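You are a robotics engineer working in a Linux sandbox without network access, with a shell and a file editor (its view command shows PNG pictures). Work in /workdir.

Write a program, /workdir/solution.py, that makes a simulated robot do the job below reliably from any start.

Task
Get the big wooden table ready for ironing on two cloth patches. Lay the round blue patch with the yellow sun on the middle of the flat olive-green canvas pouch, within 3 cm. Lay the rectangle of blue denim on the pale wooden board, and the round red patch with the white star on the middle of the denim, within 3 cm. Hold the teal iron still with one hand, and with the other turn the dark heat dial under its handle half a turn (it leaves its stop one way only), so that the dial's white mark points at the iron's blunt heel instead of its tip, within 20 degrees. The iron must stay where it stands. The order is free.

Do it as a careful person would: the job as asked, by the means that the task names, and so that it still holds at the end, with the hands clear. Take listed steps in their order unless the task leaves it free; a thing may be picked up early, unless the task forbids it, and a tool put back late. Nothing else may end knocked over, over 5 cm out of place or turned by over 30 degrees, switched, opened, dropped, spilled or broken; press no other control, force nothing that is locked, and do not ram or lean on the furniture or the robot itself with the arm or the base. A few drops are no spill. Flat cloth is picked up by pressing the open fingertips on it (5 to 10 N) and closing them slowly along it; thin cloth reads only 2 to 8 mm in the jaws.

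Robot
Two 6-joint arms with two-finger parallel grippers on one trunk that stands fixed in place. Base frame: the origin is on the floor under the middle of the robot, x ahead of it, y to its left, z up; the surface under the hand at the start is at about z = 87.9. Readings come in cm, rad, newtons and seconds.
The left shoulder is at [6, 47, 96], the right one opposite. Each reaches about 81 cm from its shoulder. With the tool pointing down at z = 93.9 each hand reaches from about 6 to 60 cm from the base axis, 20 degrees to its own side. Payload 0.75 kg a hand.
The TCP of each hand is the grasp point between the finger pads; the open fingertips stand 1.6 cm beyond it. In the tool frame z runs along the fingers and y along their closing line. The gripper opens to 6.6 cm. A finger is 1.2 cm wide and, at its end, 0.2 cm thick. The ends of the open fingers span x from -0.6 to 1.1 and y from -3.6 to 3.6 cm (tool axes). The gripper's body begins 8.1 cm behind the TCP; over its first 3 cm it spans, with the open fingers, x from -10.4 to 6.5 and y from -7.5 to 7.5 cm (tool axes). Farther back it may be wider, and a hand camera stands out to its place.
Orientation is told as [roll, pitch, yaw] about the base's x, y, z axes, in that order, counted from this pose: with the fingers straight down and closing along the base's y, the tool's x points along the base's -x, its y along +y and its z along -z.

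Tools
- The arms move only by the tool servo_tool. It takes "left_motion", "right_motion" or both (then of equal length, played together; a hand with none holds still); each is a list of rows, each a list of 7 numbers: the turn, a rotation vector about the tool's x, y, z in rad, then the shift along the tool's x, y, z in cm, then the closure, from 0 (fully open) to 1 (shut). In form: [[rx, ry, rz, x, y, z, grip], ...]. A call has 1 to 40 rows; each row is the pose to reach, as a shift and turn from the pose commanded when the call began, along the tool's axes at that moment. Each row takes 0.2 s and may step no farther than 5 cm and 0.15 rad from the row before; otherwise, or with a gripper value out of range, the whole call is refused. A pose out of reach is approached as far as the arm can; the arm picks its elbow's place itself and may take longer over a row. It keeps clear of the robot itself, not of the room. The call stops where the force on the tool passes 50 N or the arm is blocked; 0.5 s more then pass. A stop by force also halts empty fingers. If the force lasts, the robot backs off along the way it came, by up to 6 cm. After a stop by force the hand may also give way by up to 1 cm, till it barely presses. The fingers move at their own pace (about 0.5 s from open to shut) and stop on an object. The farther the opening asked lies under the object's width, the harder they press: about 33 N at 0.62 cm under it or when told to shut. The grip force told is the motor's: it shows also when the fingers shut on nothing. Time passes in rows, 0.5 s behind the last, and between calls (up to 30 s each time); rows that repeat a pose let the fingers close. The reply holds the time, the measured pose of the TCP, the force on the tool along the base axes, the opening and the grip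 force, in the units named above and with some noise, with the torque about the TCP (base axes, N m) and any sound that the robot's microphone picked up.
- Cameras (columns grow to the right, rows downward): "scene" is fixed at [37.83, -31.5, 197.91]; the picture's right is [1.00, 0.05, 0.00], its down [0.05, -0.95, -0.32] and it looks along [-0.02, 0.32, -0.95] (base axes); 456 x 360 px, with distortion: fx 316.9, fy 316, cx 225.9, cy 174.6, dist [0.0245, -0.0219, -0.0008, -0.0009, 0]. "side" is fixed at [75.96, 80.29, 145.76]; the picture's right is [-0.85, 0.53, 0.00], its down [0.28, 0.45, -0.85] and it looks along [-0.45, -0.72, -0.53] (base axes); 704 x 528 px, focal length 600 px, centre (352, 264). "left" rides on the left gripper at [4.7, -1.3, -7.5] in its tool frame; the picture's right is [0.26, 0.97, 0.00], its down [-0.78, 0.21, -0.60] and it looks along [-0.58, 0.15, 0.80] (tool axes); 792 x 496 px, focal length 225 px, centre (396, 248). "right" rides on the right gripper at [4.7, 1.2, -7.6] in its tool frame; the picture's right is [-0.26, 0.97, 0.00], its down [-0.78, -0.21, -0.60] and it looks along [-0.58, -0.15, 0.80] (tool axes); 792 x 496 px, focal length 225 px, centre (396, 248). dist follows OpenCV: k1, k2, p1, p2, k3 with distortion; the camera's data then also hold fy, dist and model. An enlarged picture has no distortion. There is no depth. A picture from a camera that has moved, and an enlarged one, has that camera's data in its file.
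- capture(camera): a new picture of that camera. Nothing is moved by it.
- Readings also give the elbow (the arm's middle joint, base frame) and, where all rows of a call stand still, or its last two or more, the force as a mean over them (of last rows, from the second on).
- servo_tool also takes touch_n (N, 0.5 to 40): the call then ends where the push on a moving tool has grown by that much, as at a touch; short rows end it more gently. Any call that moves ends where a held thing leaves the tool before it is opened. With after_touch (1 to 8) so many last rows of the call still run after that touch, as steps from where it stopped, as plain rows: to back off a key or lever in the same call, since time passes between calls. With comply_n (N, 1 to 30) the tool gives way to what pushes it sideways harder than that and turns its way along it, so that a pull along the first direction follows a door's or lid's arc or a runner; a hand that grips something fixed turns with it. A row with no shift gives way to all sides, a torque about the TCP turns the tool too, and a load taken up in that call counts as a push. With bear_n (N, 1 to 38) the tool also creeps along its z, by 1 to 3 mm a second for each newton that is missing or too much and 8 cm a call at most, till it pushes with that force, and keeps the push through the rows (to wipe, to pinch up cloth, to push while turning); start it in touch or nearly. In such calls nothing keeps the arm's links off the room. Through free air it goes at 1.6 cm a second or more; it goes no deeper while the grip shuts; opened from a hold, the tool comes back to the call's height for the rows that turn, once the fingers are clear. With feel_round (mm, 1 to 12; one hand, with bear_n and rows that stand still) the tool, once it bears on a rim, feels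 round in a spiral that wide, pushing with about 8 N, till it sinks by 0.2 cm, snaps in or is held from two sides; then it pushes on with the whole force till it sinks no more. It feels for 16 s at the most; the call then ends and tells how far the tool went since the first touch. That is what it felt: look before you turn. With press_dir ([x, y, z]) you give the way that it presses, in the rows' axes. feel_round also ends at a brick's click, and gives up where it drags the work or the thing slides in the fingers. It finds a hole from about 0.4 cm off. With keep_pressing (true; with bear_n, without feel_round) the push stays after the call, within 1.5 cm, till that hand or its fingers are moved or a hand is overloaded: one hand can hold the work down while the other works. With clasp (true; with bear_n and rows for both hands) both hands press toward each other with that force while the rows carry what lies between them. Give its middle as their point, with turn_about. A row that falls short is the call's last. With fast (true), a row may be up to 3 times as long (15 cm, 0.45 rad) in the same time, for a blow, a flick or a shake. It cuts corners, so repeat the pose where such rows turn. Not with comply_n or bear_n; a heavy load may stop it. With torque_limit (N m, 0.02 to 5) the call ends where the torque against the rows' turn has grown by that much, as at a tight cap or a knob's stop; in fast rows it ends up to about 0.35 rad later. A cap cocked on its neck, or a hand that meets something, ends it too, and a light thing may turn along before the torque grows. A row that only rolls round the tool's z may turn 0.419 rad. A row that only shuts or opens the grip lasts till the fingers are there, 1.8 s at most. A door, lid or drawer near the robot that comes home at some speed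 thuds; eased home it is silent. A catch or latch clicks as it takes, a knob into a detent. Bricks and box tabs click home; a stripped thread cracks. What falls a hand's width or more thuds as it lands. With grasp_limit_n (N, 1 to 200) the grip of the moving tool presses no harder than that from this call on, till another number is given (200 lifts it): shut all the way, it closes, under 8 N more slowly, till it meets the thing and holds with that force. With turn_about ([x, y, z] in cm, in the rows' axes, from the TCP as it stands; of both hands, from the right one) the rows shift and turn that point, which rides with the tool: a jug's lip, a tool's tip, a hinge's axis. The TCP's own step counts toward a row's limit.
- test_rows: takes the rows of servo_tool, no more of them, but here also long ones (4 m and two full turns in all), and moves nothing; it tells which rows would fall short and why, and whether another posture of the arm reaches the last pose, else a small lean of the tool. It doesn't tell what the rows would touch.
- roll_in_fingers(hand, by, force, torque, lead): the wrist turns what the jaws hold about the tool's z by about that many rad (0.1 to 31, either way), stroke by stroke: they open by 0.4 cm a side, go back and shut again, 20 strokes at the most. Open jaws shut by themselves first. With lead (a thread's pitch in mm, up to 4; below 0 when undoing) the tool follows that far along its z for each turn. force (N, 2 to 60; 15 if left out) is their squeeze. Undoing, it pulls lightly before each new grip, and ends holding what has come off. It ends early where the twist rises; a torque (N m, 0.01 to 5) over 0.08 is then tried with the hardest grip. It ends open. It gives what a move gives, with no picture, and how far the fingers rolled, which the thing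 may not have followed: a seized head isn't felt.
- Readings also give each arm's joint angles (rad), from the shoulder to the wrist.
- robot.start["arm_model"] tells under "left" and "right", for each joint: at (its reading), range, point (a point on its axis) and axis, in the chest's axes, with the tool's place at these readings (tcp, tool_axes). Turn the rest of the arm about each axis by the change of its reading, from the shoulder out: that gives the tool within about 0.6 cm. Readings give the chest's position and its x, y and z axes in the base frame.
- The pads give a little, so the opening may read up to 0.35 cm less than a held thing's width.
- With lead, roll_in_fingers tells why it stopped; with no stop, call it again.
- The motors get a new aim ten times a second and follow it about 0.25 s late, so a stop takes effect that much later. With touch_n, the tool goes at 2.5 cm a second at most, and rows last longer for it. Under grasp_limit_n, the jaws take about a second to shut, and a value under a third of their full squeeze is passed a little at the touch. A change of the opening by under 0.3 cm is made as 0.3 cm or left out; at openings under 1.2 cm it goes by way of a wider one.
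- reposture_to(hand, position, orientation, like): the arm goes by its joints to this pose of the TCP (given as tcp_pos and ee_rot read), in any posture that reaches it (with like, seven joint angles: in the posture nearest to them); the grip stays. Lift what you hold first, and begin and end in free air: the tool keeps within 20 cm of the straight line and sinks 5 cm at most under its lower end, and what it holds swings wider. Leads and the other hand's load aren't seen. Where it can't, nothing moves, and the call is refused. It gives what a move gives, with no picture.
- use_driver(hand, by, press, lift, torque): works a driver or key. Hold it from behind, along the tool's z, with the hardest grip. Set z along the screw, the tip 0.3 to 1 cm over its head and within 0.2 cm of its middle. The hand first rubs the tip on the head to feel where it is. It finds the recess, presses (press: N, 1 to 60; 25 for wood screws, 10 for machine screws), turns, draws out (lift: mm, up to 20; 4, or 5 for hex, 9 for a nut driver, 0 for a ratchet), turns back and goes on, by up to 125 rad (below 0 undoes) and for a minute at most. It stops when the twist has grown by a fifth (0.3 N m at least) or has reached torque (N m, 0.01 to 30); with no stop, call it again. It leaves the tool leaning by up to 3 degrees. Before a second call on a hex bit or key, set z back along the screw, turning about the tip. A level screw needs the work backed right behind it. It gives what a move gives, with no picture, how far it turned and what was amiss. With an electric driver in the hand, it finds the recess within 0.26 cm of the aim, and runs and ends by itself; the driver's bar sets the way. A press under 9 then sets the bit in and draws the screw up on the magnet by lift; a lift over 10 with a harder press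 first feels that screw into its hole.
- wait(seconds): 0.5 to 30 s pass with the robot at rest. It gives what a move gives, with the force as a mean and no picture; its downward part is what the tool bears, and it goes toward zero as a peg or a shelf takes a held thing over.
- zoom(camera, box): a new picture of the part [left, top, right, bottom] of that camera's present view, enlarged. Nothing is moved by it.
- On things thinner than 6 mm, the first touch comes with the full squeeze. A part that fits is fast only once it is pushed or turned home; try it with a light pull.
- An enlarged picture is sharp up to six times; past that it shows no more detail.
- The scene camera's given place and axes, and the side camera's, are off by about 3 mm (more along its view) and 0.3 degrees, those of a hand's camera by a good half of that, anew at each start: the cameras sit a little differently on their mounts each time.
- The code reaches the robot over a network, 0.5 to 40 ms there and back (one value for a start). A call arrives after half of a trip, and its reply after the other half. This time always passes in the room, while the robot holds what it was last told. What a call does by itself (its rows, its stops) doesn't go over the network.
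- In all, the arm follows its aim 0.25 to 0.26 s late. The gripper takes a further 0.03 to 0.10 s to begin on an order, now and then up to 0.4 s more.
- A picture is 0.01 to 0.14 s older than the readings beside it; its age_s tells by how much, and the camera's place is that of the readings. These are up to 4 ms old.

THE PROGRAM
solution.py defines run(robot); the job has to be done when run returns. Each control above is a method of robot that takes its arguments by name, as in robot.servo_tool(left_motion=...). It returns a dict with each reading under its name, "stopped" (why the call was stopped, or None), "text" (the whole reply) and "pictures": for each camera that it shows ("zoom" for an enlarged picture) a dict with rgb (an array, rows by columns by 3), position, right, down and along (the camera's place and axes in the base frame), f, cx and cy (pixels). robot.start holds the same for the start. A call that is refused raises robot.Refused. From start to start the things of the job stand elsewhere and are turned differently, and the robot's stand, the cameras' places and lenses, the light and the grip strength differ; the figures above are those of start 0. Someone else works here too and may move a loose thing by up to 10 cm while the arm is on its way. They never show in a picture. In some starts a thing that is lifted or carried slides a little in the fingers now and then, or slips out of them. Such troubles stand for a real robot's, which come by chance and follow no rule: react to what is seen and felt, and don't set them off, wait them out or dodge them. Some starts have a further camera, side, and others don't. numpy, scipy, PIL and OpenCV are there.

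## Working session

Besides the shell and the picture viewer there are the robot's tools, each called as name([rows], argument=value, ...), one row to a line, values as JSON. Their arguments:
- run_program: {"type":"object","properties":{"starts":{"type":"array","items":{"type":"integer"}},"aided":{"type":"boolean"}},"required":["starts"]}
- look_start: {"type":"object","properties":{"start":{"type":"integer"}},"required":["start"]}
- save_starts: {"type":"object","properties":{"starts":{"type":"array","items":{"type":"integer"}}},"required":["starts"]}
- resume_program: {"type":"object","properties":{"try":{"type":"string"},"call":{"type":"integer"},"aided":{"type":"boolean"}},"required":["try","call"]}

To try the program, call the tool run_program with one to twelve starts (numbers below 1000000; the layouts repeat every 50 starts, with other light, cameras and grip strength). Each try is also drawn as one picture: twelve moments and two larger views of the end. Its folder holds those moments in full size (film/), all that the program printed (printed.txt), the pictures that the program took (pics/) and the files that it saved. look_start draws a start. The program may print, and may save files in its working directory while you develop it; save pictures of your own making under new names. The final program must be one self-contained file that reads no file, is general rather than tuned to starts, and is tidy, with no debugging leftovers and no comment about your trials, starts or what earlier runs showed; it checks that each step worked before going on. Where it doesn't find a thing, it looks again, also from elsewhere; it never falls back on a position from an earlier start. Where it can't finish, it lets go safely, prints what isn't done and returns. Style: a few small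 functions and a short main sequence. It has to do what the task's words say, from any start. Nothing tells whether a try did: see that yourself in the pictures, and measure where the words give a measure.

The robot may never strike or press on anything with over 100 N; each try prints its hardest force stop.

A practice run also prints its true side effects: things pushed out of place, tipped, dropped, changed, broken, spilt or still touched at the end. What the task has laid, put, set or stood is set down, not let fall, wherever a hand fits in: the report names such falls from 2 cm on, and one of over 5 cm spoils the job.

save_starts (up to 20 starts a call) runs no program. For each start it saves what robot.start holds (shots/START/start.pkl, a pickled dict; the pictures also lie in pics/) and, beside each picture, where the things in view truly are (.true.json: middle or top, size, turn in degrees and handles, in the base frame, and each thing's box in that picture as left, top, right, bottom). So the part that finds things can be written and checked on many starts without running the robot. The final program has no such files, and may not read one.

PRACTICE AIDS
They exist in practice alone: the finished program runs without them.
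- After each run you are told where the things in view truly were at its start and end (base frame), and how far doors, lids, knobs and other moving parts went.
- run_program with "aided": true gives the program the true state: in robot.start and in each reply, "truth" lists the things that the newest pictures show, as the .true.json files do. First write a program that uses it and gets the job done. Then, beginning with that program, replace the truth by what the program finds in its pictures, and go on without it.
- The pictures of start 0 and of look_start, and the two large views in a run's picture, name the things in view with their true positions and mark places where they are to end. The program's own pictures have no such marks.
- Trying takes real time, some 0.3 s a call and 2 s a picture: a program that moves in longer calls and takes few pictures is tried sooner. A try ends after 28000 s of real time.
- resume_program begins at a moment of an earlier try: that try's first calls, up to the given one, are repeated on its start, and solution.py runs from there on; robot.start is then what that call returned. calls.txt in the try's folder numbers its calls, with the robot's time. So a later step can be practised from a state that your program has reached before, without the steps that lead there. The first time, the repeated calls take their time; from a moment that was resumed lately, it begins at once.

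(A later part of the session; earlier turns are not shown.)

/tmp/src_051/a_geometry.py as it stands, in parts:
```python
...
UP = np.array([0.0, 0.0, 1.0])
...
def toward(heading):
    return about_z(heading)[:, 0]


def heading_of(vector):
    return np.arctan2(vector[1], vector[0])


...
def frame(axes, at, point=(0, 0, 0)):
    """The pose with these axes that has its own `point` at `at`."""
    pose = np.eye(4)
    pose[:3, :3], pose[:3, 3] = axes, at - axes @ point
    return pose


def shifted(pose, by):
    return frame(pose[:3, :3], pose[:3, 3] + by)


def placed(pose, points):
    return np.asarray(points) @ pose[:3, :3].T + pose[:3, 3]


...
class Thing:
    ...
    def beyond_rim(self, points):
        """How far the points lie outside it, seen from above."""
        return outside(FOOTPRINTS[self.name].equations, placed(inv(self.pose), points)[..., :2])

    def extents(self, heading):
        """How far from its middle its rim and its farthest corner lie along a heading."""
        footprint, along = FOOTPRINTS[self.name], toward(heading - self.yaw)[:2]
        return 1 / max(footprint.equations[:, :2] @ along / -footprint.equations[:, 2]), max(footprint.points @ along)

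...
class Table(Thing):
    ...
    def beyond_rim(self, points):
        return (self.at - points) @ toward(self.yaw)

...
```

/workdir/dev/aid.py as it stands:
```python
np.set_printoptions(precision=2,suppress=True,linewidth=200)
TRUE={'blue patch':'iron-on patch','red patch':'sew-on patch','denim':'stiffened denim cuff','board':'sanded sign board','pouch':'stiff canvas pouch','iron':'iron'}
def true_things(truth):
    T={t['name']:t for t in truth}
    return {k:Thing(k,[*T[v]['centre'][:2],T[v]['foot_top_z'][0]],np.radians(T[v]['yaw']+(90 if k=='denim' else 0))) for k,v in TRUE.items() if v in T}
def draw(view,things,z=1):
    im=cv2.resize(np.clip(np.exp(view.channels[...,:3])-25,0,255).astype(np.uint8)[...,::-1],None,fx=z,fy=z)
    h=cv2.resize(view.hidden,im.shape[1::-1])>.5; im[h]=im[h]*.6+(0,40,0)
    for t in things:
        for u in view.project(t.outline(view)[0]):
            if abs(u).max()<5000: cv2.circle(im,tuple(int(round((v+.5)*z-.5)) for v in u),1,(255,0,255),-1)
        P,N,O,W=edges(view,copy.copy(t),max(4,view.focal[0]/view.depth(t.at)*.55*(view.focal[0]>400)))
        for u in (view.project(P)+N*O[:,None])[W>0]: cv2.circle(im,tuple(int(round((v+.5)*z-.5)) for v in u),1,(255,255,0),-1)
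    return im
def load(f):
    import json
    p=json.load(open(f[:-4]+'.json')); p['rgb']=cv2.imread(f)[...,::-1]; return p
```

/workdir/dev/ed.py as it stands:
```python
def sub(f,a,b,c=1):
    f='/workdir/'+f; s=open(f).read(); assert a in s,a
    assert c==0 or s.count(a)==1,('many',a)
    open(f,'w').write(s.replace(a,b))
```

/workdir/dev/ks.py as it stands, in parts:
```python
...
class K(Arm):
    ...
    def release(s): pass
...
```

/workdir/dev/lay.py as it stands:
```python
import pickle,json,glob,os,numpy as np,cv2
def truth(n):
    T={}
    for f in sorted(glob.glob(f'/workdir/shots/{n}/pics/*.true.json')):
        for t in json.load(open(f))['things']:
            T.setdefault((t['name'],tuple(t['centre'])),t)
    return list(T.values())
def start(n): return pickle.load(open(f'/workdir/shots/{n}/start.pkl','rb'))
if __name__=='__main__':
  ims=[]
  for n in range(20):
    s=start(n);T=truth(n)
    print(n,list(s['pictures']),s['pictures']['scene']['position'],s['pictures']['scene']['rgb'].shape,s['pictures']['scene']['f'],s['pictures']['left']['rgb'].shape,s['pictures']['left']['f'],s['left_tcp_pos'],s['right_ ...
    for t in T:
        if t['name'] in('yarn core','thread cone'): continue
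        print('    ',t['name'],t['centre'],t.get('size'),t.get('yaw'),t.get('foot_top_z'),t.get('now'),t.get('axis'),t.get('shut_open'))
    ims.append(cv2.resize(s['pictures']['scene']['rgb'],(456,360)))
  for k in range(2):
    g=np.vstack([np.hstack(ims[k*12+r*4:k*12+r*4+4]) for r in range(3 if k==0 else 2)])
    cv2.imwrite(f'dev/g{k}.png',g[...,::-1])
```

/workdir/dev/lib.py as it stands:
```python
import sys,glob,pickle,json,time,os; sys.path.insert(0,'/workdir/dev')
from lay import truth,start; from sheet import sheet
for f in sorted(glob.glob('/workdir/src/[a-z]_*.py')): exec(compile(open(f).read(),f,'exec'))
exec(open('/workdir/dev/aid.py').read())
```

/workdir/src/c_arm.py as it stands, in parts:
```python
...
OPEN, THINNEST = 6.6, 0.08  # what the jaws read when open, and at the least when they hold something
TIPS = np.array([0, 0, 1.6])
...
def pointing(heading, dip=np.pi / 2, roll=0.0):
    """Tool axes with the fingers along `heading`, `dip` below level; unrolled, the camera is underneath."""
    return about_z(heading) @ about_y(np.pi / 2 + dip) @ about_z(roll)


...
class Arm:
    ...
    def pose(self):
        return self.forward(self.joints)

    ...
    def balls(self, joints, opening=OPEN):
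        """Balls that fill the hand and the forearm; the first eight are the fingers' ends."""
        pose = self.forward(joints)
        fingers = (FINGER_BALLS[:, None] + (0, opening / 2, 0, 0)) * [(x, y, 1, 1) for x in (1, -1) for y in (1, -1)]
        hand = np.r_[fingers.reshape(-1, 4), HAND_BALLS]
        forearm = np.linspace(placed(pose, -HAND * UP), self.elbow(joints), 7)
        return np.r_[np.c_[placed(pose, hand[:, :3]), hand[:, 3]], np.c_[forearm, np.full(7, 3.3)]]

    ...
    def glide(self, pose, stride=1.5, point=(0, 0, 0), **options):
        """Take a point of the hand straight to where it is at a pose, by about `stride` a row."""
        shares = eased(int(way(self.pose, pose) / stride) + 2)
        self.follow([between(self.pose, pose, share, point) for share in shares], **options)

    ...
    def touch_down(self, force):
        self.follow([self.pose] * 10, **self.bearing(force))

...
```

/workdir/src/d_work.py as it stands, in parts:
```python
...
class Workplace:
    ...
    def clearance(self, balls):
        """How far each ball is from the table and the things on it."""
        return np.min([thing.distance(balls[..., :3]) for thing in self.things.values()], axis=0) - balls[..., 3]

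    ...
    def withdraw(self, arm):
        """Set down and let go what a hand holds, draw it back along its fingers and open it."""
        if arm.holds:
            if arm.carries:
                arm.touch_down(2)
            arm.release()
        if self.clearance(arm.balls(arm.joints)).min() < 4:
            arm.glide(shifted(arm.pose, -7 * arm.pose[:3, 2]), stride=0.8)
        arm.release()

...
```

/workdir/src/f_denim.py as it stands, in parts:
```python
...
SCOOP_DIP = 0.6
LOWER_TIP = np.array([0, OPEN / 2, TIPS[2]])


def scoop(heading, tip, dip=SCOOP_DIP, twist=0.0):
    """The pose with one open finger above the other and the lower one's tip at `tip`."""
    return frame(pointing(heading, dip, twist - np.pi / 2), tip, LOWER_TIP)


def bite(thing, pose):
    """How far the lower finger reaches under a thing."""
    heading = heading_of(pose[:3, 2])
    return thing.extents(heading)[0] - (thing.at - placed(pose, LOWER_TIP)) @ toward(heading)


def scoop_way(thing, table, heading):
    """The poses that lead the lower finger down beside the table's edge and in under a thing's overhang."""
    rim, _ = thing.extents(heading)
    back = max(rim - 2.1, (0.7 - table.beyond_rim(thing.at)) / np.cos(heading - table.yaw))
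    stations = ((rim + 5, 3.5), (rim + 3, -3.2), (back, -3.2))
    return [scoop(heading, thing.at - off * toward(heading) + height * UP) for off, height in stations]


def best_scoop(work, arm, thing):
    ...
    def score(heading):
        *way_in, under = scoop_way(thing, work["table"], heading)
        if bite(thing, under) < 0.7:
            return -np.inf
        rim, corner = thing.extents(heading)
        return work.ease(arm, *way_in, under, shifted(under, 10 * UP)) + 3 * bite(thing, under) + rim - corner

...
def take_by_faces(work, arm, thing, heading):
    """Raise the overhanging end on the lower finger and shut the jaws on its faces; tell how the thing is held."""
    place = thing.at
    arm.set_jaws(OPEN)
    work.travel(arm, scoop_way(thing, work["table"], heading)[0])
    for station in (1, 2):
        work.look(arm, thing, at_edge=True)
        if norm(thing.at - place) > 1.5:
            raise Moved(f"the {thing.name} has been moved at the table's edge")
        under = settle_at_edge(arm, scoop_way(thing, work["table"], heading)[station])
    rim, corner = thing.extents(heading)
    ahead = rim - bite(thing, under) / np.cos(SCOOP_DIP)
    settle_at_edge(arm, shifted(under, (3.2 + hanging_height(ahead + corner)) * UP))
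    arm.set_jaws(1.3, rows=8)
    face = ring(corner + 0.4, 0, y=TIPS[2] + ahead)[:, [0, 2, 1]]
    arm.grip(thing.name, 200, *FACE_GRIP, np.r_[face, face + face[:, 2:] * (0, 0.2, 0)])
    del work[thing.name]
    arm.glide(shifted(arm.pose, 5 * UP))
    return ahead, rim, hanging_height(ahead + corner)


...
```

run_program(starts=[19,25,75,11,22,0,3,7,14,16,27,28], aided=true)

```text
start 19: the program ran to its end; ended at 564 s after 344 calls; force stops 0; side effects: rise patch on the floor; rise patch was dropped, not set down; picture: runs/055_start19/film.png
truly, at the start (base frame, cm): iron-on patch middle [38.9, 47.8, 87.7], turned -143.0 degrees; stiff canvas pouch middle [47.4, 35.2, 88.6], turned -174.0 degrees; stiffened denim cuff middle [36.7, -26.7, 87.7], turned -16.0 degrees; sanded sign board middle [51.1, -21.7, 88.6], turned -91.0 degrees; sew-on patch middle [34.1, -12.3, 87.7], turned 93.0 degrees; iron middle [43.8, 6.5, 95.1], turned -40.0 degrees; iron heat dial middle [44.9, 5.6, 95.5], turned to 0.0 degrees (shut 0.0, open 270.0); yarn core middle [64.9, -43.9, 90.1], turned -91.0 degrees; thread cone middle [66.8, -50.9, 93.3], turned -141.0 degrees; thread cone middle [66.4, 14.1, 93.3], turned 113.0 degrees; yarn core middle [65.0, -37.9, 90.1], turned -91.0 degrees
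truly, at the end (base frame, cm): iron-on patch middle [23.5, 35.7, -0.3], turned -52.0 degrees; stiff canvas pouch middle [47.4, 35.2, 88.6], turned -174.0 degrees; stiffened denim cuff middle [36.7, -26.7, 87.7], turned -16.0 degrees; sanded sign board middle [51.1, -21.7, 88.6], turned -91.0 degrees; sew-on patch middle [34.1, -12.3, 87.7], turned 93.0 degrees; iron middle [43.8, 6.5, 95.1], turned -40.0 degrees; iron heat dial middle [44.9, 5.6, 95.5], turned to 0.0 degrees (shut 0.0, open 270.0)
truly, parts that move: iron heat dial turns from 0 (shut) to 270 (open) degrees: 0 at the start, 0 to 0 on the way, 0 at the end
Setback: there is no room or reach to lay the blue patch.
Setback: there is no room or reach to lay the blue patch.
Setback: the blue patch is nowhere to be seen.
Setback: the blue patch is nowhere to be seen.
Setback: the blue patch is nowhere to be seen.
Setback: the blue patch is nowhere to be seen.
Setback: the blue patch is nowhere to be seen.
Setback: the blue patch is nowhere to be seen.
Setback: the blue patch is nowhere to be seen.
Setback: the blue patch is nowhere to be seen.
Not done: blue patch.

start 25: the program ran to its end; ended at 574 s after 340 calls; force stops 0; side effects: rise patch doesn't lie flat; picture: runs/055_start25/film.png
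truly, at the start (base frame, cm): iron-on patch middle [36.1, 32.0, 88.8], turned 63.0 degrees; stiff canvas pouch middle [47.6, 39.0, 89.6], turned 87.0 degrees; stiffened denim cuff middle [38.4, -38.4, 88.8], turned -87.0 degrees; sanded sign board middle [53.4, -25.8, 89.6], turned 98.0 degrees; sew-on patch middle [33.3, -15.8, 88.8], turned 132.0 degrees; iron middle [44.4, 5.1, 96.2], turned 20.0 degrees; iron heat dial middle [45.8, 5.6, 96.5], turned to 0.0 degrees (shut 0.0, open 270.0)
truly, at the end (base frame, cm): iron-on patch middle [33.0, 30.5, 92.1], turned 105.0 degrees; stiff canvas pouch middle [47.6, 39.0, 89.6], turned 87.0 degrees; stiffened denim cuff middle [38.4, -38.4, 88.8], turned -87.0 degrees; sanded sign board middle [53.4, -25.8, 89.6], turned 98.0 degrees; sew-on patch middle [33.3, -15.8, 88.8], turned 132.0 degrees; iron middle [44.4, 5.1, 96.2], turned 20.0 degrees; iron heat dial middle [45.8, 5.6, 96.5], turned to 0.0 degrees (shut 0.0, open 270.0)
truly, parts that move: iron heat dial turns from 0 (shut) to 270 (open) degrees: 0 at the start, 0 to 0 on the way, 0 at the end
Setback: there is no room or reach to lay the blue patch.
Setback: there is no room or reach to lay the blue patch.
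Setback: the blue patch is nowhere to be seen.
Setback: the blue patch is nowhere to be seen.
Setback: the blue patch is nowhere to be seen.
Setback: the blue patch is nowhere to be seen.
Setback: the blue patch is nowhere to be seen.
Setback: the blue patch is nowhere to be seen.
Setback: the blue patch is nowhere to be seen.
Setback: the blue patch is nowhere to be seen.
Not done: blue patch.

start 75: the program ran to its end; ended at 570 s after 340 calls; force stops 0; side effects: none; picture: runs/055_start75/film.png
truly, at the start (base frame, cm): iron-on patch middle [36.1, 32.0, 88.8], turned 63.0 degrees; stiff canvas pouch middle [47.6, 39.0, 89.6], turned 87.0 degrees; stiffened denim cuff middle [38.4, -38.4, 88.8], turned -87.0 degrees; sanded sign board middle [53.4, -25.8, 89.6], turned 98.0 degrees; sew-on patch middle [33.3, -15.8, 88.8], turned 132.0 degrees; iron middle [44.4, 5.1, 96.2], turned 20.0 degrees; iron heat dial middle [45.8, 5.6, 96.5], turned to 0.0 degrees (shut 0.0, open 270.0)
truly, at the end (base frame, cm): iron-on patch middle [35.5, 31.0, 88.8], turned 151.0 degrees; stiff canvas pouch middle [47.6, 39.0, 89.6], turned 87.0 degrees; stiffened denim cuff middle [38.4, -38.4, 88.8], turned -87.0 degrees; sanded sign board middle [53.4, -25.8, 89.6], turned 98.0 degrees; sew-on patch middle [33.3, -15.8, 88.8], turned 132.0 degrees; iron middle [44.4, 5.1, 96.2], turned 20.0 degrees; iron heat dial middle [45.8, 5.6, 96.5], turned to 0.0 degrees (shut 0.0, open 270.0)
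truly, parts that move: iron heat dial turns from 0 (shut) to 270 (open) degrees: 0 at the start, 0 to 0 on the way, 0 at the end
Setback: there is no room or reach to lay the blue patch.
Setback: there is no room or reach to lay the blue patch.
Setback: the blue patch is nowhere to be seen.
Setback: the blue patch is nowhere to be seen.
Setback: the blue patch is nowhere to be seen.
Setback: the blue patch is nowhere to be seen.
Setback: the blue patch is nowhere to be seen.
Setback: the blue patch is nowhere to be seen.
Setback: the blue patch is nowhere to be seen.
Setback: the blue patch is nowhere to be seen.
Not done: blue patch.

start 11: the program ran to its end; ended at 599 s after 361 calls; force stops 0; side effects: none; picture: runs/055_start11/film.png
truly, at the start (base frame, cm): iron-on patch middle [39.3, 49.8, 89.1], turned -78.0 degrees; stiff canvas pouch middle [52.7, 39.7, 90.0], turned -176.0 degrees; stiffened denim cuff middle [37.0, -20.9, 89.1], turned -132.0 degrees; sanded sign board middle [52.9, -15.3, 90.0], turned -91.0 degrees; sew-on patch middle [36.1, -6.6, 89.1], turned 52.0 degrees; iron middle [45.8, 6.7, 96.5], turned -9.0 degrees; iron heat dial middle [47.3, 6.5, 96.9], turned to 0.0 degrees (shut 0.0, open 270.0); thread cone middle [68.3, -44.6, 94.7], turned -142.0 degrees
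truly, at the end (base frame, cm): 
truly, parts that move: iron heat dial turns from 0 (shut) to 270 (open) degrees: 0 at the start, 0 to 0 on the way, 0 at the end
Setback: there is no room or reach to lay the blue patch.
Setback: there is no room or reach to lay the blue patch.
Setback: the blue patch is nowhere to be seen.
Setback: the blue patch is nowhere to be seen.
Setback: the blue patch is nowhere to be seen.
Setback: the blue patch is nowhere to be seen.
Setback: the blue patch is nowhere to be seen.
Setback: the blue patch is nowhere to be seen.
Setback: the blue patch is nowhere to be seen.
Setback: the blue patch is nowhere to be seen.
Not done: blue patch.

start 22: the program ran to its end; ended at 600 s after 349 calls; force stops 0; side effects: rise patch on the floor; rise patch was dropped, not set down; picture: runs/055_start22/film.png
truly, at the start (base frame, cm): iron-on patch middle [33.5, 38.7, 87.3], turned -20.0 degrees; stiff canvas pouch middle [50.4, 42.1, 88.2], turned -98.0 degrees; stiffened denim cuff middle [37.2, -22.2, 87.3], turned -57.0 degrees; sanded sign board middle [53.1, -18.8, 88.2], turned -88.0 degrees; sew-on patch middle [35.9, -10.1, 87.3], turned -42.0 degrees; iron middle [43.1, 19.7, 94.7], turned 1.0 degrees; iron heat dial middle [44.6, 19.7, 95.1], turned to 0.0 degrees (shut 0.0, open 270.0)
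truly, at the end (base frame, cm): 
truly, parts that move: iron heat dial turns from 0 (shut) to 270 (open) degrees: 0 at the start, 0 to 0 on the way, 0 at the end
Setback: there is no room or reach to lay the blue patch.
Setback: the blue patch has been moved at the table's edge.
Setback: there is no room or reach to lay the blue patch.
Setback: the blue patch is nowhere to be seen.
Setback: the blue patch is nowhere to be seen.
Setback: the blue patch is nowhere to be seen.
Setback: the blue patch is nowhere to be seen.
Setback: the blue patch is nowhere to be seen.
Setback: the blue patch is nowhere to be seen.
Setback: the blue patch is nowhere to be seen.
Not done: blue patch.

start 0: the program ran to its end; ended at 557 s after 348 calls; force stops 0; side effects: rise patch on the floor; rise patch was dropped, not set down; picture: runs/055_start0/film.png
truly, at the start (base frame, cm): iron-on patch middle [38.1, 28.9, 88.1], turned -131.0 degrees; stiff canvas pouch middle [48.2, 42.4, 88.9], turned -15.0 degrees; stiffened denim cuff middle [27.9, -36.7, 88.1], turned 171.0 degrees; sanded sign board middle [45.9, -24.2, 88.9], turned -96.0 degrees; sew-on patch middle [33.8, -7.6, 88.1], turned 72.0 degrees; iron middle [44.6, 13.6, 95.5], turned 172.0 degrees; iron heat dial middle [43.1, 13.8, 95.8], turned to 0.0 degrees (shut 0.0, open 270.0); yarn core middle [57.6, -47.5, 90.4], turned -96.0 degrees; thread cone middle [58.9, -54.7, 93.7], turned -146.0 degrees; yarn core middle [58.2, -41.5, 90.4], turned -96.0 degrees; yarn core middle [58.8, -35.6, 90.4], turned -96.0 degrees; thread cone middle [64.5, 10.1, 93.7], turned 108.0 degrees
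truly, at the end (base frame, cm): 
truly, parts that move: iron heat dial turns from 0 (shut) to 270 (open) degrees: 0 at the start, 0 to 0 on the way, 0 at the end
Setback: there is no room or reach to lay the blue patch.
Setback: the blue patch is nowhere to be seen.
Setback: the blue patch is nowhere to be seen.
Setback: the blue patch is nowhere to be seen.
Setback: the blue patch is nowhere to be seen.
Setback: the blue patch is nowhere to be seen.
Setback: the blue patch is nowhere to be seen.
Setback: the blue patch is nowhere to be seen.
Setback: the blue patch is nowhere to be seen.
Setback: the blue patch is nowhere to be seen.
Not done: blue patch.

start 3: the program ran to its end; ended at 565 s after 349 calls; force stops 0; side effects: rise patch on the floor; rise patch was dropped, not set down; picture: runs/055_start3/film.png
truly, at the start (base frame, cm): iron-on patch middle [46.1, 27.6, 87.2], turned -58.0 degrees; stiff canvas pouch middle [59.3, 35.0, 88.1], turned -91.0 degrees; stiffened denim cuff middle [42.2, -32.6, 87.2], turned -89.0 degrees; sanded sign board middle [56.9, -31.6, 88.1], turned -96.0 degrees; sew-on patch middle [44.7, -18.6, 87.2], turned -105.0 degrees; iron middle [53.6, 2.8, 94.6], turned -145.0 degrees; iron heat dial middle [52.4, 2.0, 95.0], turned to 0.0 degrees (shut 0.0, open 270.0)
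truly, at the end (base frame, cm): 
truly, parts that move: iron heat dial turns from 0 (shut) to 270 (open) degrees: 0 at the start, 0 to 0 on the way, 0 at the end
Setback: there is no room or reach to lay the blue patch.
Setback: the blue patch is nowhere to be seen.
Setback: the blue patch is nowhere to be seen.
Setback: the blue patch is nowhere to be seen.
Setback: the blue patch is nowhere to be seen.
Setback: the blue patch is nowhere to be seen.
Setback: the blue patch is nowhere to be seen.
Setback: the blue patch is nowhere to be seen.
Setback: the blue patch is nowhere to be seen.
Setback: the blue patch is nowhere to be seen.
Not done: blue patch.

start 7: the program ran to its end; ended at 540 s after 333 calls; force stops 0; side effects: rise patch on the floor; rise patch was dropped, not set down; picture: runs/055_start7/film.png
truly, at the start (base frame, cm): iron-on patch middle [38.2, 34.4, 88.4], turned 110.0 degrees; stiff canvas pouch middle [55.4, 36.1, 89.3], turned -94.0 degrees; stiffened denim cuff middle [34.4, -29.4, 88.4], turned -85.0 degrees; sanded sign board middle [51.0, -21.8, 89.3], turned -94.0 degrees; sew-on patch middle [38.0, -10.3, 88.4], turned -78.0 degrees; iron middle [44.7, 13.5, 95.9], turned -15.0 degrees; iron heat dial middle [46.1, 13.1, 96.2], turned to 0.0 degrees (shut 0.0, open 270.0); thread cone middle [64.8, -51.9, 94.0], turned -145.0 degrees; yarn core middle [63.4, -44.7, 90.8], turned -94.0 degrees; yarn core middle [63.8, -38.8, 90.8], turned -94.0 degrees; yarn core middle [64.3, -32.8, 90.8], turned -94.0 degrees
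truly, at the end (base frame, cm): 
truly, parts that move: iron heat dial turns from 0 (shut) to 270 (open) degrees: 0 at the start, 0 to 0 on the way, 0 at the end
Setback: the blue patch is not where it was.
Setback: there is no room or reach to lay the blue patch.
Setback: the blue patch is nowhere to be seen.
Setback: the blue patch is nowhere to be seen.
Setback: the blue patch is nowhere to be seen.
Setback: the blue patch is nowhere to be seen.
Setback: the blue patch is nowhere to be seen.
Setback: the blue patch is nowhere to be seen.
Setback: the blue patch is nowhere to be seen.
Setback: the blue patch is nowhere to be seen.
Not done: blue patch.

start 14: the program ran to its end; ended at 570 s after 344 calls; force stops 0; side effects: rise patch on the floor; rise patch was dropped, not set down; picture: runs/055_start14/film.png
truly, at the start (base frame, cm): iron-on patch middle [35.1, 35.3, 87.7], turned 109.0 degrees; stiff canvas pouch middle [39.4, 49.6, 88.6], turned -113.0 degrees; stiffened denim cuff middle [27.0, -27.1, 87.7], turned -179.0 degrees; sanded sign board middle [44.9, -17.9, 88.6], turned -95.0 degrees; sew-on patch middle [29.2, -11.4, 87.7], turned -72.0 degrees; iron middle [38.0, 11.5, 95.2], turned -62.0 degrees; iron heat dial middle [38.7, 10.2, 95.5], turned to 0.0 degrees (shut 0.0, open 270.0); thread cone middle [58.3, -48.2, 93.3], turned -145.0 degrees; yarn core middle [56.9, -41.1, 90.1], turned -95.0 degrees; yarn core middle [57.4, -35.1, 90.1], turned -95.0 degrees; thread cone middle [63.0, 16.6, 93.3], turned 109.0 degrees; thread cone middle [62.2, 7.6, 93.3], turned 22.0 degrees; yarn core middle [58.0, -29.1, 90.1], turned -95.0 degrees; wound bobbin middle [62.9, 26.0, 88.5], turned -95.0 degrees
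truly, at the end (base frame, cm): iron-on patch middle [20.3, 28.4, -0.3], turned 81.0 degrees; stiff canvas pouch middle [39.4, 49.6, 88.6], turned -113.0 degrees; stiffened denim cuff middle [27.0, -27.1, 87.7], turned -179.0 degrees; sanded sign board middle [44.9, -17.9, 88.6], turned -95.0 degrees; sew-on patch middle [29.2, -11.4, 87.7], turned -72.0 degrees; iron middle [38.0, 11.5, 95.2], turned -62.0 degrees; iron heat dial middle [38.7, 10.2, 95.5], turned to 0.0 degrees (shut 0.0, open 270.0)
truly, parts that move: iron heat dial turns from 0 (shut) to 270 (open) degrees: 0 at the start, 0 to 0 on the way, 0 at the end
Setback: there is no room or reach to lay the blue patch.
Setback: there is no room or reach to lay the blue patch.
Setback: the blue patch is nowhere to be seen.
Setback: the blue patch is nowhere to be seen.
Setback: the blue patch is nowhere to be seen.
Setback: the blue patch is nowhere to be seen.
Setback: the blue patch is nowhere to be seen.
Setback: the blue patch is nowhere to be seen.
Setback: the blue patch is nowhere to be seen.
Setback: the blue patch is nowhere to be seen.
Not done: blue patch.

start 16: the program ran to its end; ended at 620 s after 328 calls; force stops 0; side effects: rise patch on the floor; rise patch was dropped, not set down; picture: runs/055_start16/film.png
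truly, at the start (base frame, cm): iron-on patch middle [36.3, 37.1, 89.1], turned -103.0 degrees; stiff canvas pouch middle [58.9, 36.6, 89.9], turned 90.0 degrees; stiffened denim cuff middle [38.6, -25.9, 89.1], turned -133.0 degrees; sanded sign board middle [58.5, -24.3, 89.9], turned -90.0 degrees; sew-on patch middle [44.5, -15.4, 89.1], turned -90.0 degrees; iron middle [44.3, -1.1, 96.5], turned -165.0 degrees; iron heat dial middle [42.8, -1.6, 96.8], turned to 0.0 degrees (shut 0.0, open 270.0)
truly, at the end (base frame, cm): iron-on patch middle [18.9, 35.7, 1.1], turned -71.0 degrees; stiff canvas pouch middle [58.9, 36.6, 89.9], turned 90.0 degrees; stiffened denim cuff middle [38.6, -25.9, 89.1], turned -133.0 degrees; sanded sign board middle [58.5, -24.3, 89.9], turned -90.0 degrees; sew-on patch middle [44.5, -15.4, 89.1], turned -90.0 degrees; iron middle [44.3, -1.1, 96.5], turned -165.0 degrees; iron heat dial middle [42.8, -1.6, 96.8], turned to 0.0 degrees (shut 0.0, open 270.0)
truly, parts that move: iron heat dial turns from 0 (shut) to 270 (open) degrees: 0 at the start, 0 to 0 on the way, 0 at the end
Setback: there is no room or reach to lay the blue patch.
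Setback: there is no room or reach to lay the blue patch.
Setback: there is no room or reach to lay the blue patch.
Setback: there is no room or reach to lay the blue patch.
Setback: there is no room or reach to lay the blue patch.
Setback: the blue patch is nowhere to be seen.
Setback: the blue patch is nowhere to be seen.
Setback: the blue patch is nowhere to be seen.
Setback: the blue patch is nowhere to be seen.
Setback: the blue patch is nowhere to be seen.
Not done: blue patch.

start 27: the program ran to its end; ended at 549 s after 345 calls; force stops 0; side effects: rise patch on the floor; rise patch was dropped, not set down; picture: runs/055_start27/film.png
truly, at the start (base frame, cm): iron-on patch middle [29.9, 29.0, 88.1], turned 58.0 degrees; stiff canvas pouch middle [45.0, 38.3, 89.0], turned 110.0 degrees; stiffened denim cuff middle [39.8, -39.6, 88.1], turned -89.0 degrees; sanded sign board middle [54.6, -40.0, 89.0], turned -84.0 degrees; sew-on patch middle [49.5, -20.0, 88.1], turned -88.0 degrees; iron middle [43.3, 4.1, 95.5], turned 33.0 degrees; iron heat dial middle [44.5, 5.0, 95.9], turned to 0.0 degrees (shut 0.0, open 270.0); leather label middle [55.4, 47.8, 88.1], turned -83.0 degrees; leather label middle [54.4, 56.2, 88.1], turned -84.0 degrees; leather label middle [56.4, 39.4, 88.1], turned -82.0 degrees; leather label middle [61.9, 48.5, 88.1], turned -84.0 degrees; leather label middle [60.9, 57.0, 88.1], turned -81.0 degrees
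truly, at the end (base frame, cm): 
truly, parts that move: iron heat dial turns from 0 (shut) to 270 (open) degrees: 0 at the start, 0 to 0 on the way, 0 at the end
Setback: there is no room or reach to lay the blue patch.
Setback: the blue patch is nowhere to be seen.
Setback: the blue patch is nowhere to be seen.
Setback: the blue patch is nowhere to be seen.
Setback: the blue patch is nowhere to be seen.
Setback: the blue patch is nowhere to be seen.
Setback: the blue patch is nowhere to be seen.
Setback: the blue patch is nowhere to be seen.
Setback: the blue patch is nowhere to be seen.
Setback: the blue patch is nowhere to be seen.
Not done: blue patch.

start 28: the program ran to its end; ended at 568 s after 350 calls; force stops 0; side effects: rise patch on the floor; rise patch was dropped, not set down; picture: runs/055_start28/film.png
truly, at the start (base frame, cm): iron-on patch middle [43.4, 31.4, 88.0], turned -26.0 degrees; stiff canvas pouch middle [55.9, 33.8, 88.8], turned -97.0 degrees; stiffened denim cuff middle [31.8, -31.4, 88.0], turned -17.0 degrees; sanded sign board middle [47.8, -28.2, 88.8], turned 92.0 degrees; sew-on patch middle [33.6, -13.1, 88.0], turned 93.0 degrees; iron middle [44.4, 12.8, 95.4], turned 0.0 degrees; iron heat dial middle [45.9, 12.8, 95.7], turned to 0.0 degrees (shut 0.0, open 270.0); yarn core middle [60.7, -48.6, 90.3], turned -96.0 degrees; thread cone middle [62.0, -55.7, 93.6], turned -146.0 degrees; yarn core middle [61.4, -42.6, 90.3], turned -96.0 degrees; yarn core middle [62.0, -36.6, 90.3], turned -96.0 degrees
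truly, at the end (base frame, cm): iron-on patch middle [28.7, 29.9, 0.0], turned -161.0 degrees; stiff canvas pouch middle [55.9, 33.8, 88.8], turned -97.0 degrees; stiffened denim cuff middle [31.8, -31.4, 88.0], turned -17.0 degrees; sanded sign board middle [47.8, -28.2, 88.8], turned 92.0 degrees; sew-on patch middle [33.6, -13.1, 88.0], turned 93.0 degrees; iron middle [44.4, 12.8, 95.4], turned 0.0 degrees; iron heat dial middle [45.9, 12.8, 95.7], turned to 0.0 degrees (shut 0.0, open 270.0)
truly, parts that move: iron heat dial turns from 0 (shut) to 270 (open) degrees: 0 at the start, 0 to 0 on the way, 0 at the end
Setback: there is no room or reach to lay the blue patch.
Setback: the blue patch is nowhere to be seen.
Setback: the blue patch is nowhere to be seen.
Setback: the blue patch is nowhere to be seen.
Setback: the blue patch is nowhere to be seen.
Setback: the blue patch is nowhere to be seen.
Setback: the blue patch is nowhere to be seen.
Setback: the blue patch is nowhere to be seen.
Setback: the blue patch is nowhere to be seen.
Setback: the blue patch is nowhere to be seen.
Not done: blue patch.
```

```bash
cd /workdir; cat dev/ks.py; W=170 dev/lg 055_start0 | sed -n 1,75p | cut -c1-170 | grep -v "err \|fit " | tail -42
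```

```text
# kinematic dry run of the laying steps, with things displaced: ks.py VARIANTS [starts]
from lib import *
import lib
from multiprocessing import Pool
HI=np.array([3.13,1.25,3.1,3.13,2.22,3.13]); LO=np.array([-3.13,-1.84,0.3,-3.13,0.05,-3.13])
class K(Arm):
    joints=property(lambda s:s.q)
    def read(s,n): return {'finger_gap':s.gap,'contact_force':np.zeros(3),'gripper_force':0}[n]
    def play(s,path,openings=None,**o):
        f=sys._getframe(1); st=[]
        while f: st.append(f.f_code.co_name); f=f.f_back
        who=[x for x in st if x not in('play','follow','glide','settle','settle_at_edge','approach')][0]
        P=np.array([s.q,*path]); B=np.array([s.balls(q) for q in P])
        if min((P-LO).min(),(HI-P).min())<0: s.notes.add(f'{who}:limit{np.minimum(P-LO,HI-P).min(0).argmin()}')
        if abs(np.diff(P,axis=0)).max()>.5: s.notes.add(f'{who}:jump')
        g=gaps(B[:,:-7],SHOULDER_BALLS+np.r_[s.shoulder,0]).min()
        if g<-1: s.notes.add(f'{who}:self{g:.0f}')
        c=s.w.clearance(B[:,28:]).min()
        if c<0.1: s.notes.add(f'{who}:hit{c:.1f}')
        s.q=path[-1]
    def grip(s,what,force,least,most,*l): s.gap=6.2 if least>1 else .2
    def release(s): pass
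def fake(s):
    class R: start=start(s)
    w=Workplace.__new__(Workplace); w.arms=[K(R,'left'),K(R,'right')]; w.missing=[]; w.look=lambda *a,**k:None
    T=true_things(truth(s))
    for t in T.values(): t.at[2]=88
    w.things={'table':find_table(View(R.start['pictures']['scene']),88.),**T}; w.notes=set()
    for a in w.arms: a.q=Arm(R,a.side).joints; a.notes=w.notes; a.w=w; a.gap=6.6
    return w
def one(s):
    w=fake(s); rng=np.random.default_rng(s); T0=copy.deepcopy(w.things); out=[]
    for v in range(int(sys.argv[1])):
      for n in os.environ.get('N','blue patch,denim,red patch').split(','):
        w.things=copy.deepcopy(T0); w.missing=[]; t=w[n]
        if n=='red patch': w['denim'].at=w['board'].top
        while v:
            t.at=T0[n].at+rng.uniform(4,10)*toward(rng.uniform(0,6.28))
            if w['table'].beyond_rim(t.rim).max()<0 and min(o.beyond_rim(t.rim).min() for k,o in w.things.items() if k not in(n,'table'))>.5: break
        for a in w.arms: w.park(a)
        w.notes.clear(); p=t.at.copy()
        try: lay(w,n)
        except Setback as e: w.notes.add(str(e))
        if w.notes or (n!='blue patch' and norm(t.at-p)>25): out.append(f'{s} v{v} {n[:3]} {p[:2].round()}>{t.at[:2].round()} {sorted(w.notes)}')
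    return out
if __name__=='__main__':
    for o in Pool(2).imap(one,[int(a) for a in sys.argv[2:]] or range(30)):
        for l in o: print(l,flush=True)
SURVEY 16.6 21.8 29.6 0 ? 
12 21.0 l set_jaws 1 [ 0. -0. 0. 0.8] [21.95,64.24,115.56] gap 1.54 0.1 
13 30.1 l travel 40 [ 8.6 -32.5 16.1 0.8] [40.44,36.33,99.77] gap 1.54 0.0 
 look 7 [-0.3 -0.5 0.3] [1.4 0. 1.3] blue patch m0.92 s0.80 at [37.7 28.5] 1 d0.2 true [38.1,28.9,88.1] yaw -131.0 |tab 1.0 0.3 |iro 0.6 0.2
 look 8 [ 0. 0.1 -0.1] [ 0. -0.2 -0.1] blue patch m1.00 s0.71 at [37.8 28.5] 3 d0.0 true [38.1,28.9,88.1] yaw -131.0 |tab 1.0 0.3 |iro 0.7 0.1
20 41.7 l touch_down 10 [ 0. -0. 0. 0.8] [38.6,28.87,89.86] gap 1.56 0.9 
 look 9 [-0. 0. -0.] [-0.1 -0. -0.1] blue patch m1.00 s0.65 at [37.8 28.5] 4 d0.0 true [38.1,28.9,88.1] yaw -131.0 |tab 1.0 0.2
 look 10 [ 0.1 0.1 -0. ] [0.1 0.1 0.1] blue patch m1.00 s0.66 at [36.5 28.7] 4 d0.3 true [36.8,29.1,88.1] yaw -130.0 |tab 1.0 0.3
 look 11 [0. 0.1 0.1] [ 0.2 -0.3 -0.3] blue patch m0.99 s0.66 at [34.5 29.1] 5 d0.3 true [34.8,29.3,88.1] yaw -130.0 |tab 1.0 0.3
 look 12 [-0. 0. -0.] [ 0.4 -0.6 -0.2] blue patch m0.96 s0.61 at [32.2 29.2] 4 d0.5 true [32.4,29.3,88.1] yaw -130.0 |tab 0.8 0.3
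 look 13 [ 0. -0. 0.] [ 0.2 -0. 0. ] blue patch m0.97 s0.60 at [31.8 29.1] 5 d0.1 true [31.9,29.3,88.1] yaw -129.0 |tab 0.7 0.3
 look 14 [ 0.1 -0.2 0.2] [-0.3 1.6 0.1] blue patch m0.81 s0.87 at [31.3 29. ] 5 d0.5 true [31.6,29.2,88.1] yaw -129.0 |tab 0.7 0.3 |iro 0.7 0.3
32 58.4 l set_jaws 1 [-0. -0. -0. 0.] [30.78,28.91,95.53] gap 6.6 0.0 
 look 15 [-0.3 -0.1 -0.5] [0. 2.2 0.1] blue patch m1.00 s1.00 at [31.3 28.7] 5 d0.3 true [31.6,29.2,88.1] yaw -129.0 |tab 0.7 0.7 |pou 0.9 0.9
 look 16 [-0. -0.1 -0.2] [-0.2 -0.3 -0.1] blue patch m1.00 s0.91 at [31.4 28.7] 5 d0.1 true [31.6,29.2,88.1] yaw -129.0 |tab 0.5 0.8 |pou 1.0 0.5
40 78.2 l set_jaws 8 [0. 0. 0. 0.8] [29.62,29.2,92.5] gap 1.31 0.1 
41 79.2 l set_jaws 1 [-0. 0. 0. 1.] [29.64,29.18,92.53] gap 0.18 32.6 
SETBACK there is no room or reach to lay the blue patch
43 83.3 l touch_down 10 [0. 0.4 0.3 1. ] [29.75,28.91,96.96] gap 0.18 33.0 
44 84.5 l set_jaws 1 [-0. 0. 0. 1.] [29.77,28.92,96.93] gap 0.28 3.2 
SURVEY inf 21.8 29.6 0 ? blue patch 
SETBACK the blue patch is nowhere to be seen
SURVEY inf 21.8 29.6 0 ? blue patch 
SETBACK the blue patch is nowhere to be seen
SURVEY inf 21.8 29.6 0 ? blue patch 
SETBACK the blue patch is nowhere to be seen
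SURVEY inf 21.8 29.6 0 ? blue patch 
SETBACK the blue patch is nowhere to be seen
SURVEY inf 21.8 29.6 0 ? blue patch 
SETBACK the blue patch is nowhere to be seen
SURVEY inf 21.8 29.6 0 ? blue patch 
SETBACK the blue patch is nowhere to be seen
```

```bash
cd /workdir/dev; cat lib.py | head -20; OMP_NUM_THREADS=1 N="denim,red patch" python3 ks.py 1 0 1 2 3
```

```text
import sys,glob,pickle,json,time,os; sys.path.insert(0,'/workdir/dev')
from lay import truth,start; from sheet import sheet
for f in sorted(glob.glob('/workdir/src/[a-z]_*.py')): exec(compile(open(f).read(),f,'exec'))
exec(open('/workdir/dev/aid.py').read())
```

```bash
cd /workdir; python3 - <<'E'
import sys; sys.path.insert(0,'dev')
from ed import sub
F='src/f_denim.py'
sub(F,'''LOWER_TIP = np.array([0, OPEN / 2, TIPS[2]])


def scoop(heading, tip, dip=SCOOP_DIP, twist=0.0):
    """The pose with one open finger above the other and the lower one's tip at `tip`."""
    return frame(pointing(heading, dip, twist - np.pi / 2), tip, LOWER_TIP)


def bite(thing, pose):
    """How far the lower finger reaches under a thing."""
    heading = heading_of(pose[:3, 2])
    return thing.extents(heading)[0] - (thing.at - placed(pose, LOWER_TIP)) @ toward(heading)


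def scoop_way(thing, table, heading):
''','''

def lower_tip(arm):
    return TIPS - (0, arm.sign * OPEN / 2, 0)


def scoop(arm, heading, tip, dip=SCOOP_DIP, twist=0.0):
    """The pose with one open finger above the other and the lower one's tip at `tip`."""
    return frame(pointing(heading, dip, arm.sign * (np.pi / 2 - twist)), tip, lower_tip(arm))


def bite(arm, thing, pose):
    """How far the lower finger reaches under a thing."""
    heading = heading_of(pose[:3, 2])
    return thing.extents(heading)[0] - (thing.at - placed(pose, lower_tip(arm))) @ toward(heading)


def scoop_way(arm, thing, table, heading):
''')
sub(F,'[scoop(heading,','[scoop(arm, heading,',0)
sub(F,'scoop_way(thing, work','scoop_way(arm, thing, work',0)
sub(F,'bite(thing, under)','bite(arm, thing, under)',0)
sub(F,'LOWER_TIP','lower_tip(arm)',0)
sub(F,'face + face[:, 2:] * (0, 0.2, 0)','face - face[:, 2:] * (0, 0.2 * arm.sign, 0)')
sub('src/d_work.py','''        if arm.holds:
            if arm.carries:
                arm.touch_down(2)
            arm.release()
''','''        if arm.holds and arm.carries:
            table = self["table"]
            arm.glide(shifted(arm.pose, max(table.beyond_rim(arm.pose[:3, 3]) + 4, 0) * toward(table.yaw)))
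            arm.glide(shifted(arm.pose, (0.4 - self.clearance(arm.balls(arm.joints)).min()) * UP), stride=0.8)
        if arm.holds:
            arm.release()
''')
E
cd dev; sed -i "s/^class K(Arm):/if os.environ.get('FACES'): lib.lay_by_rim=lib.lay_by_faces\nclass K(Arm):/" ks.py; time FACES=1 OMP_NUM_THREADS=1 N="blue patch" python3 ks.py 3
```

```text
real	1m25.676s
user	2m46.780s
sys	0m0.924s
```

```bash
cd /workdir; dev/mk m15
```

```text
1392 solution.py
```

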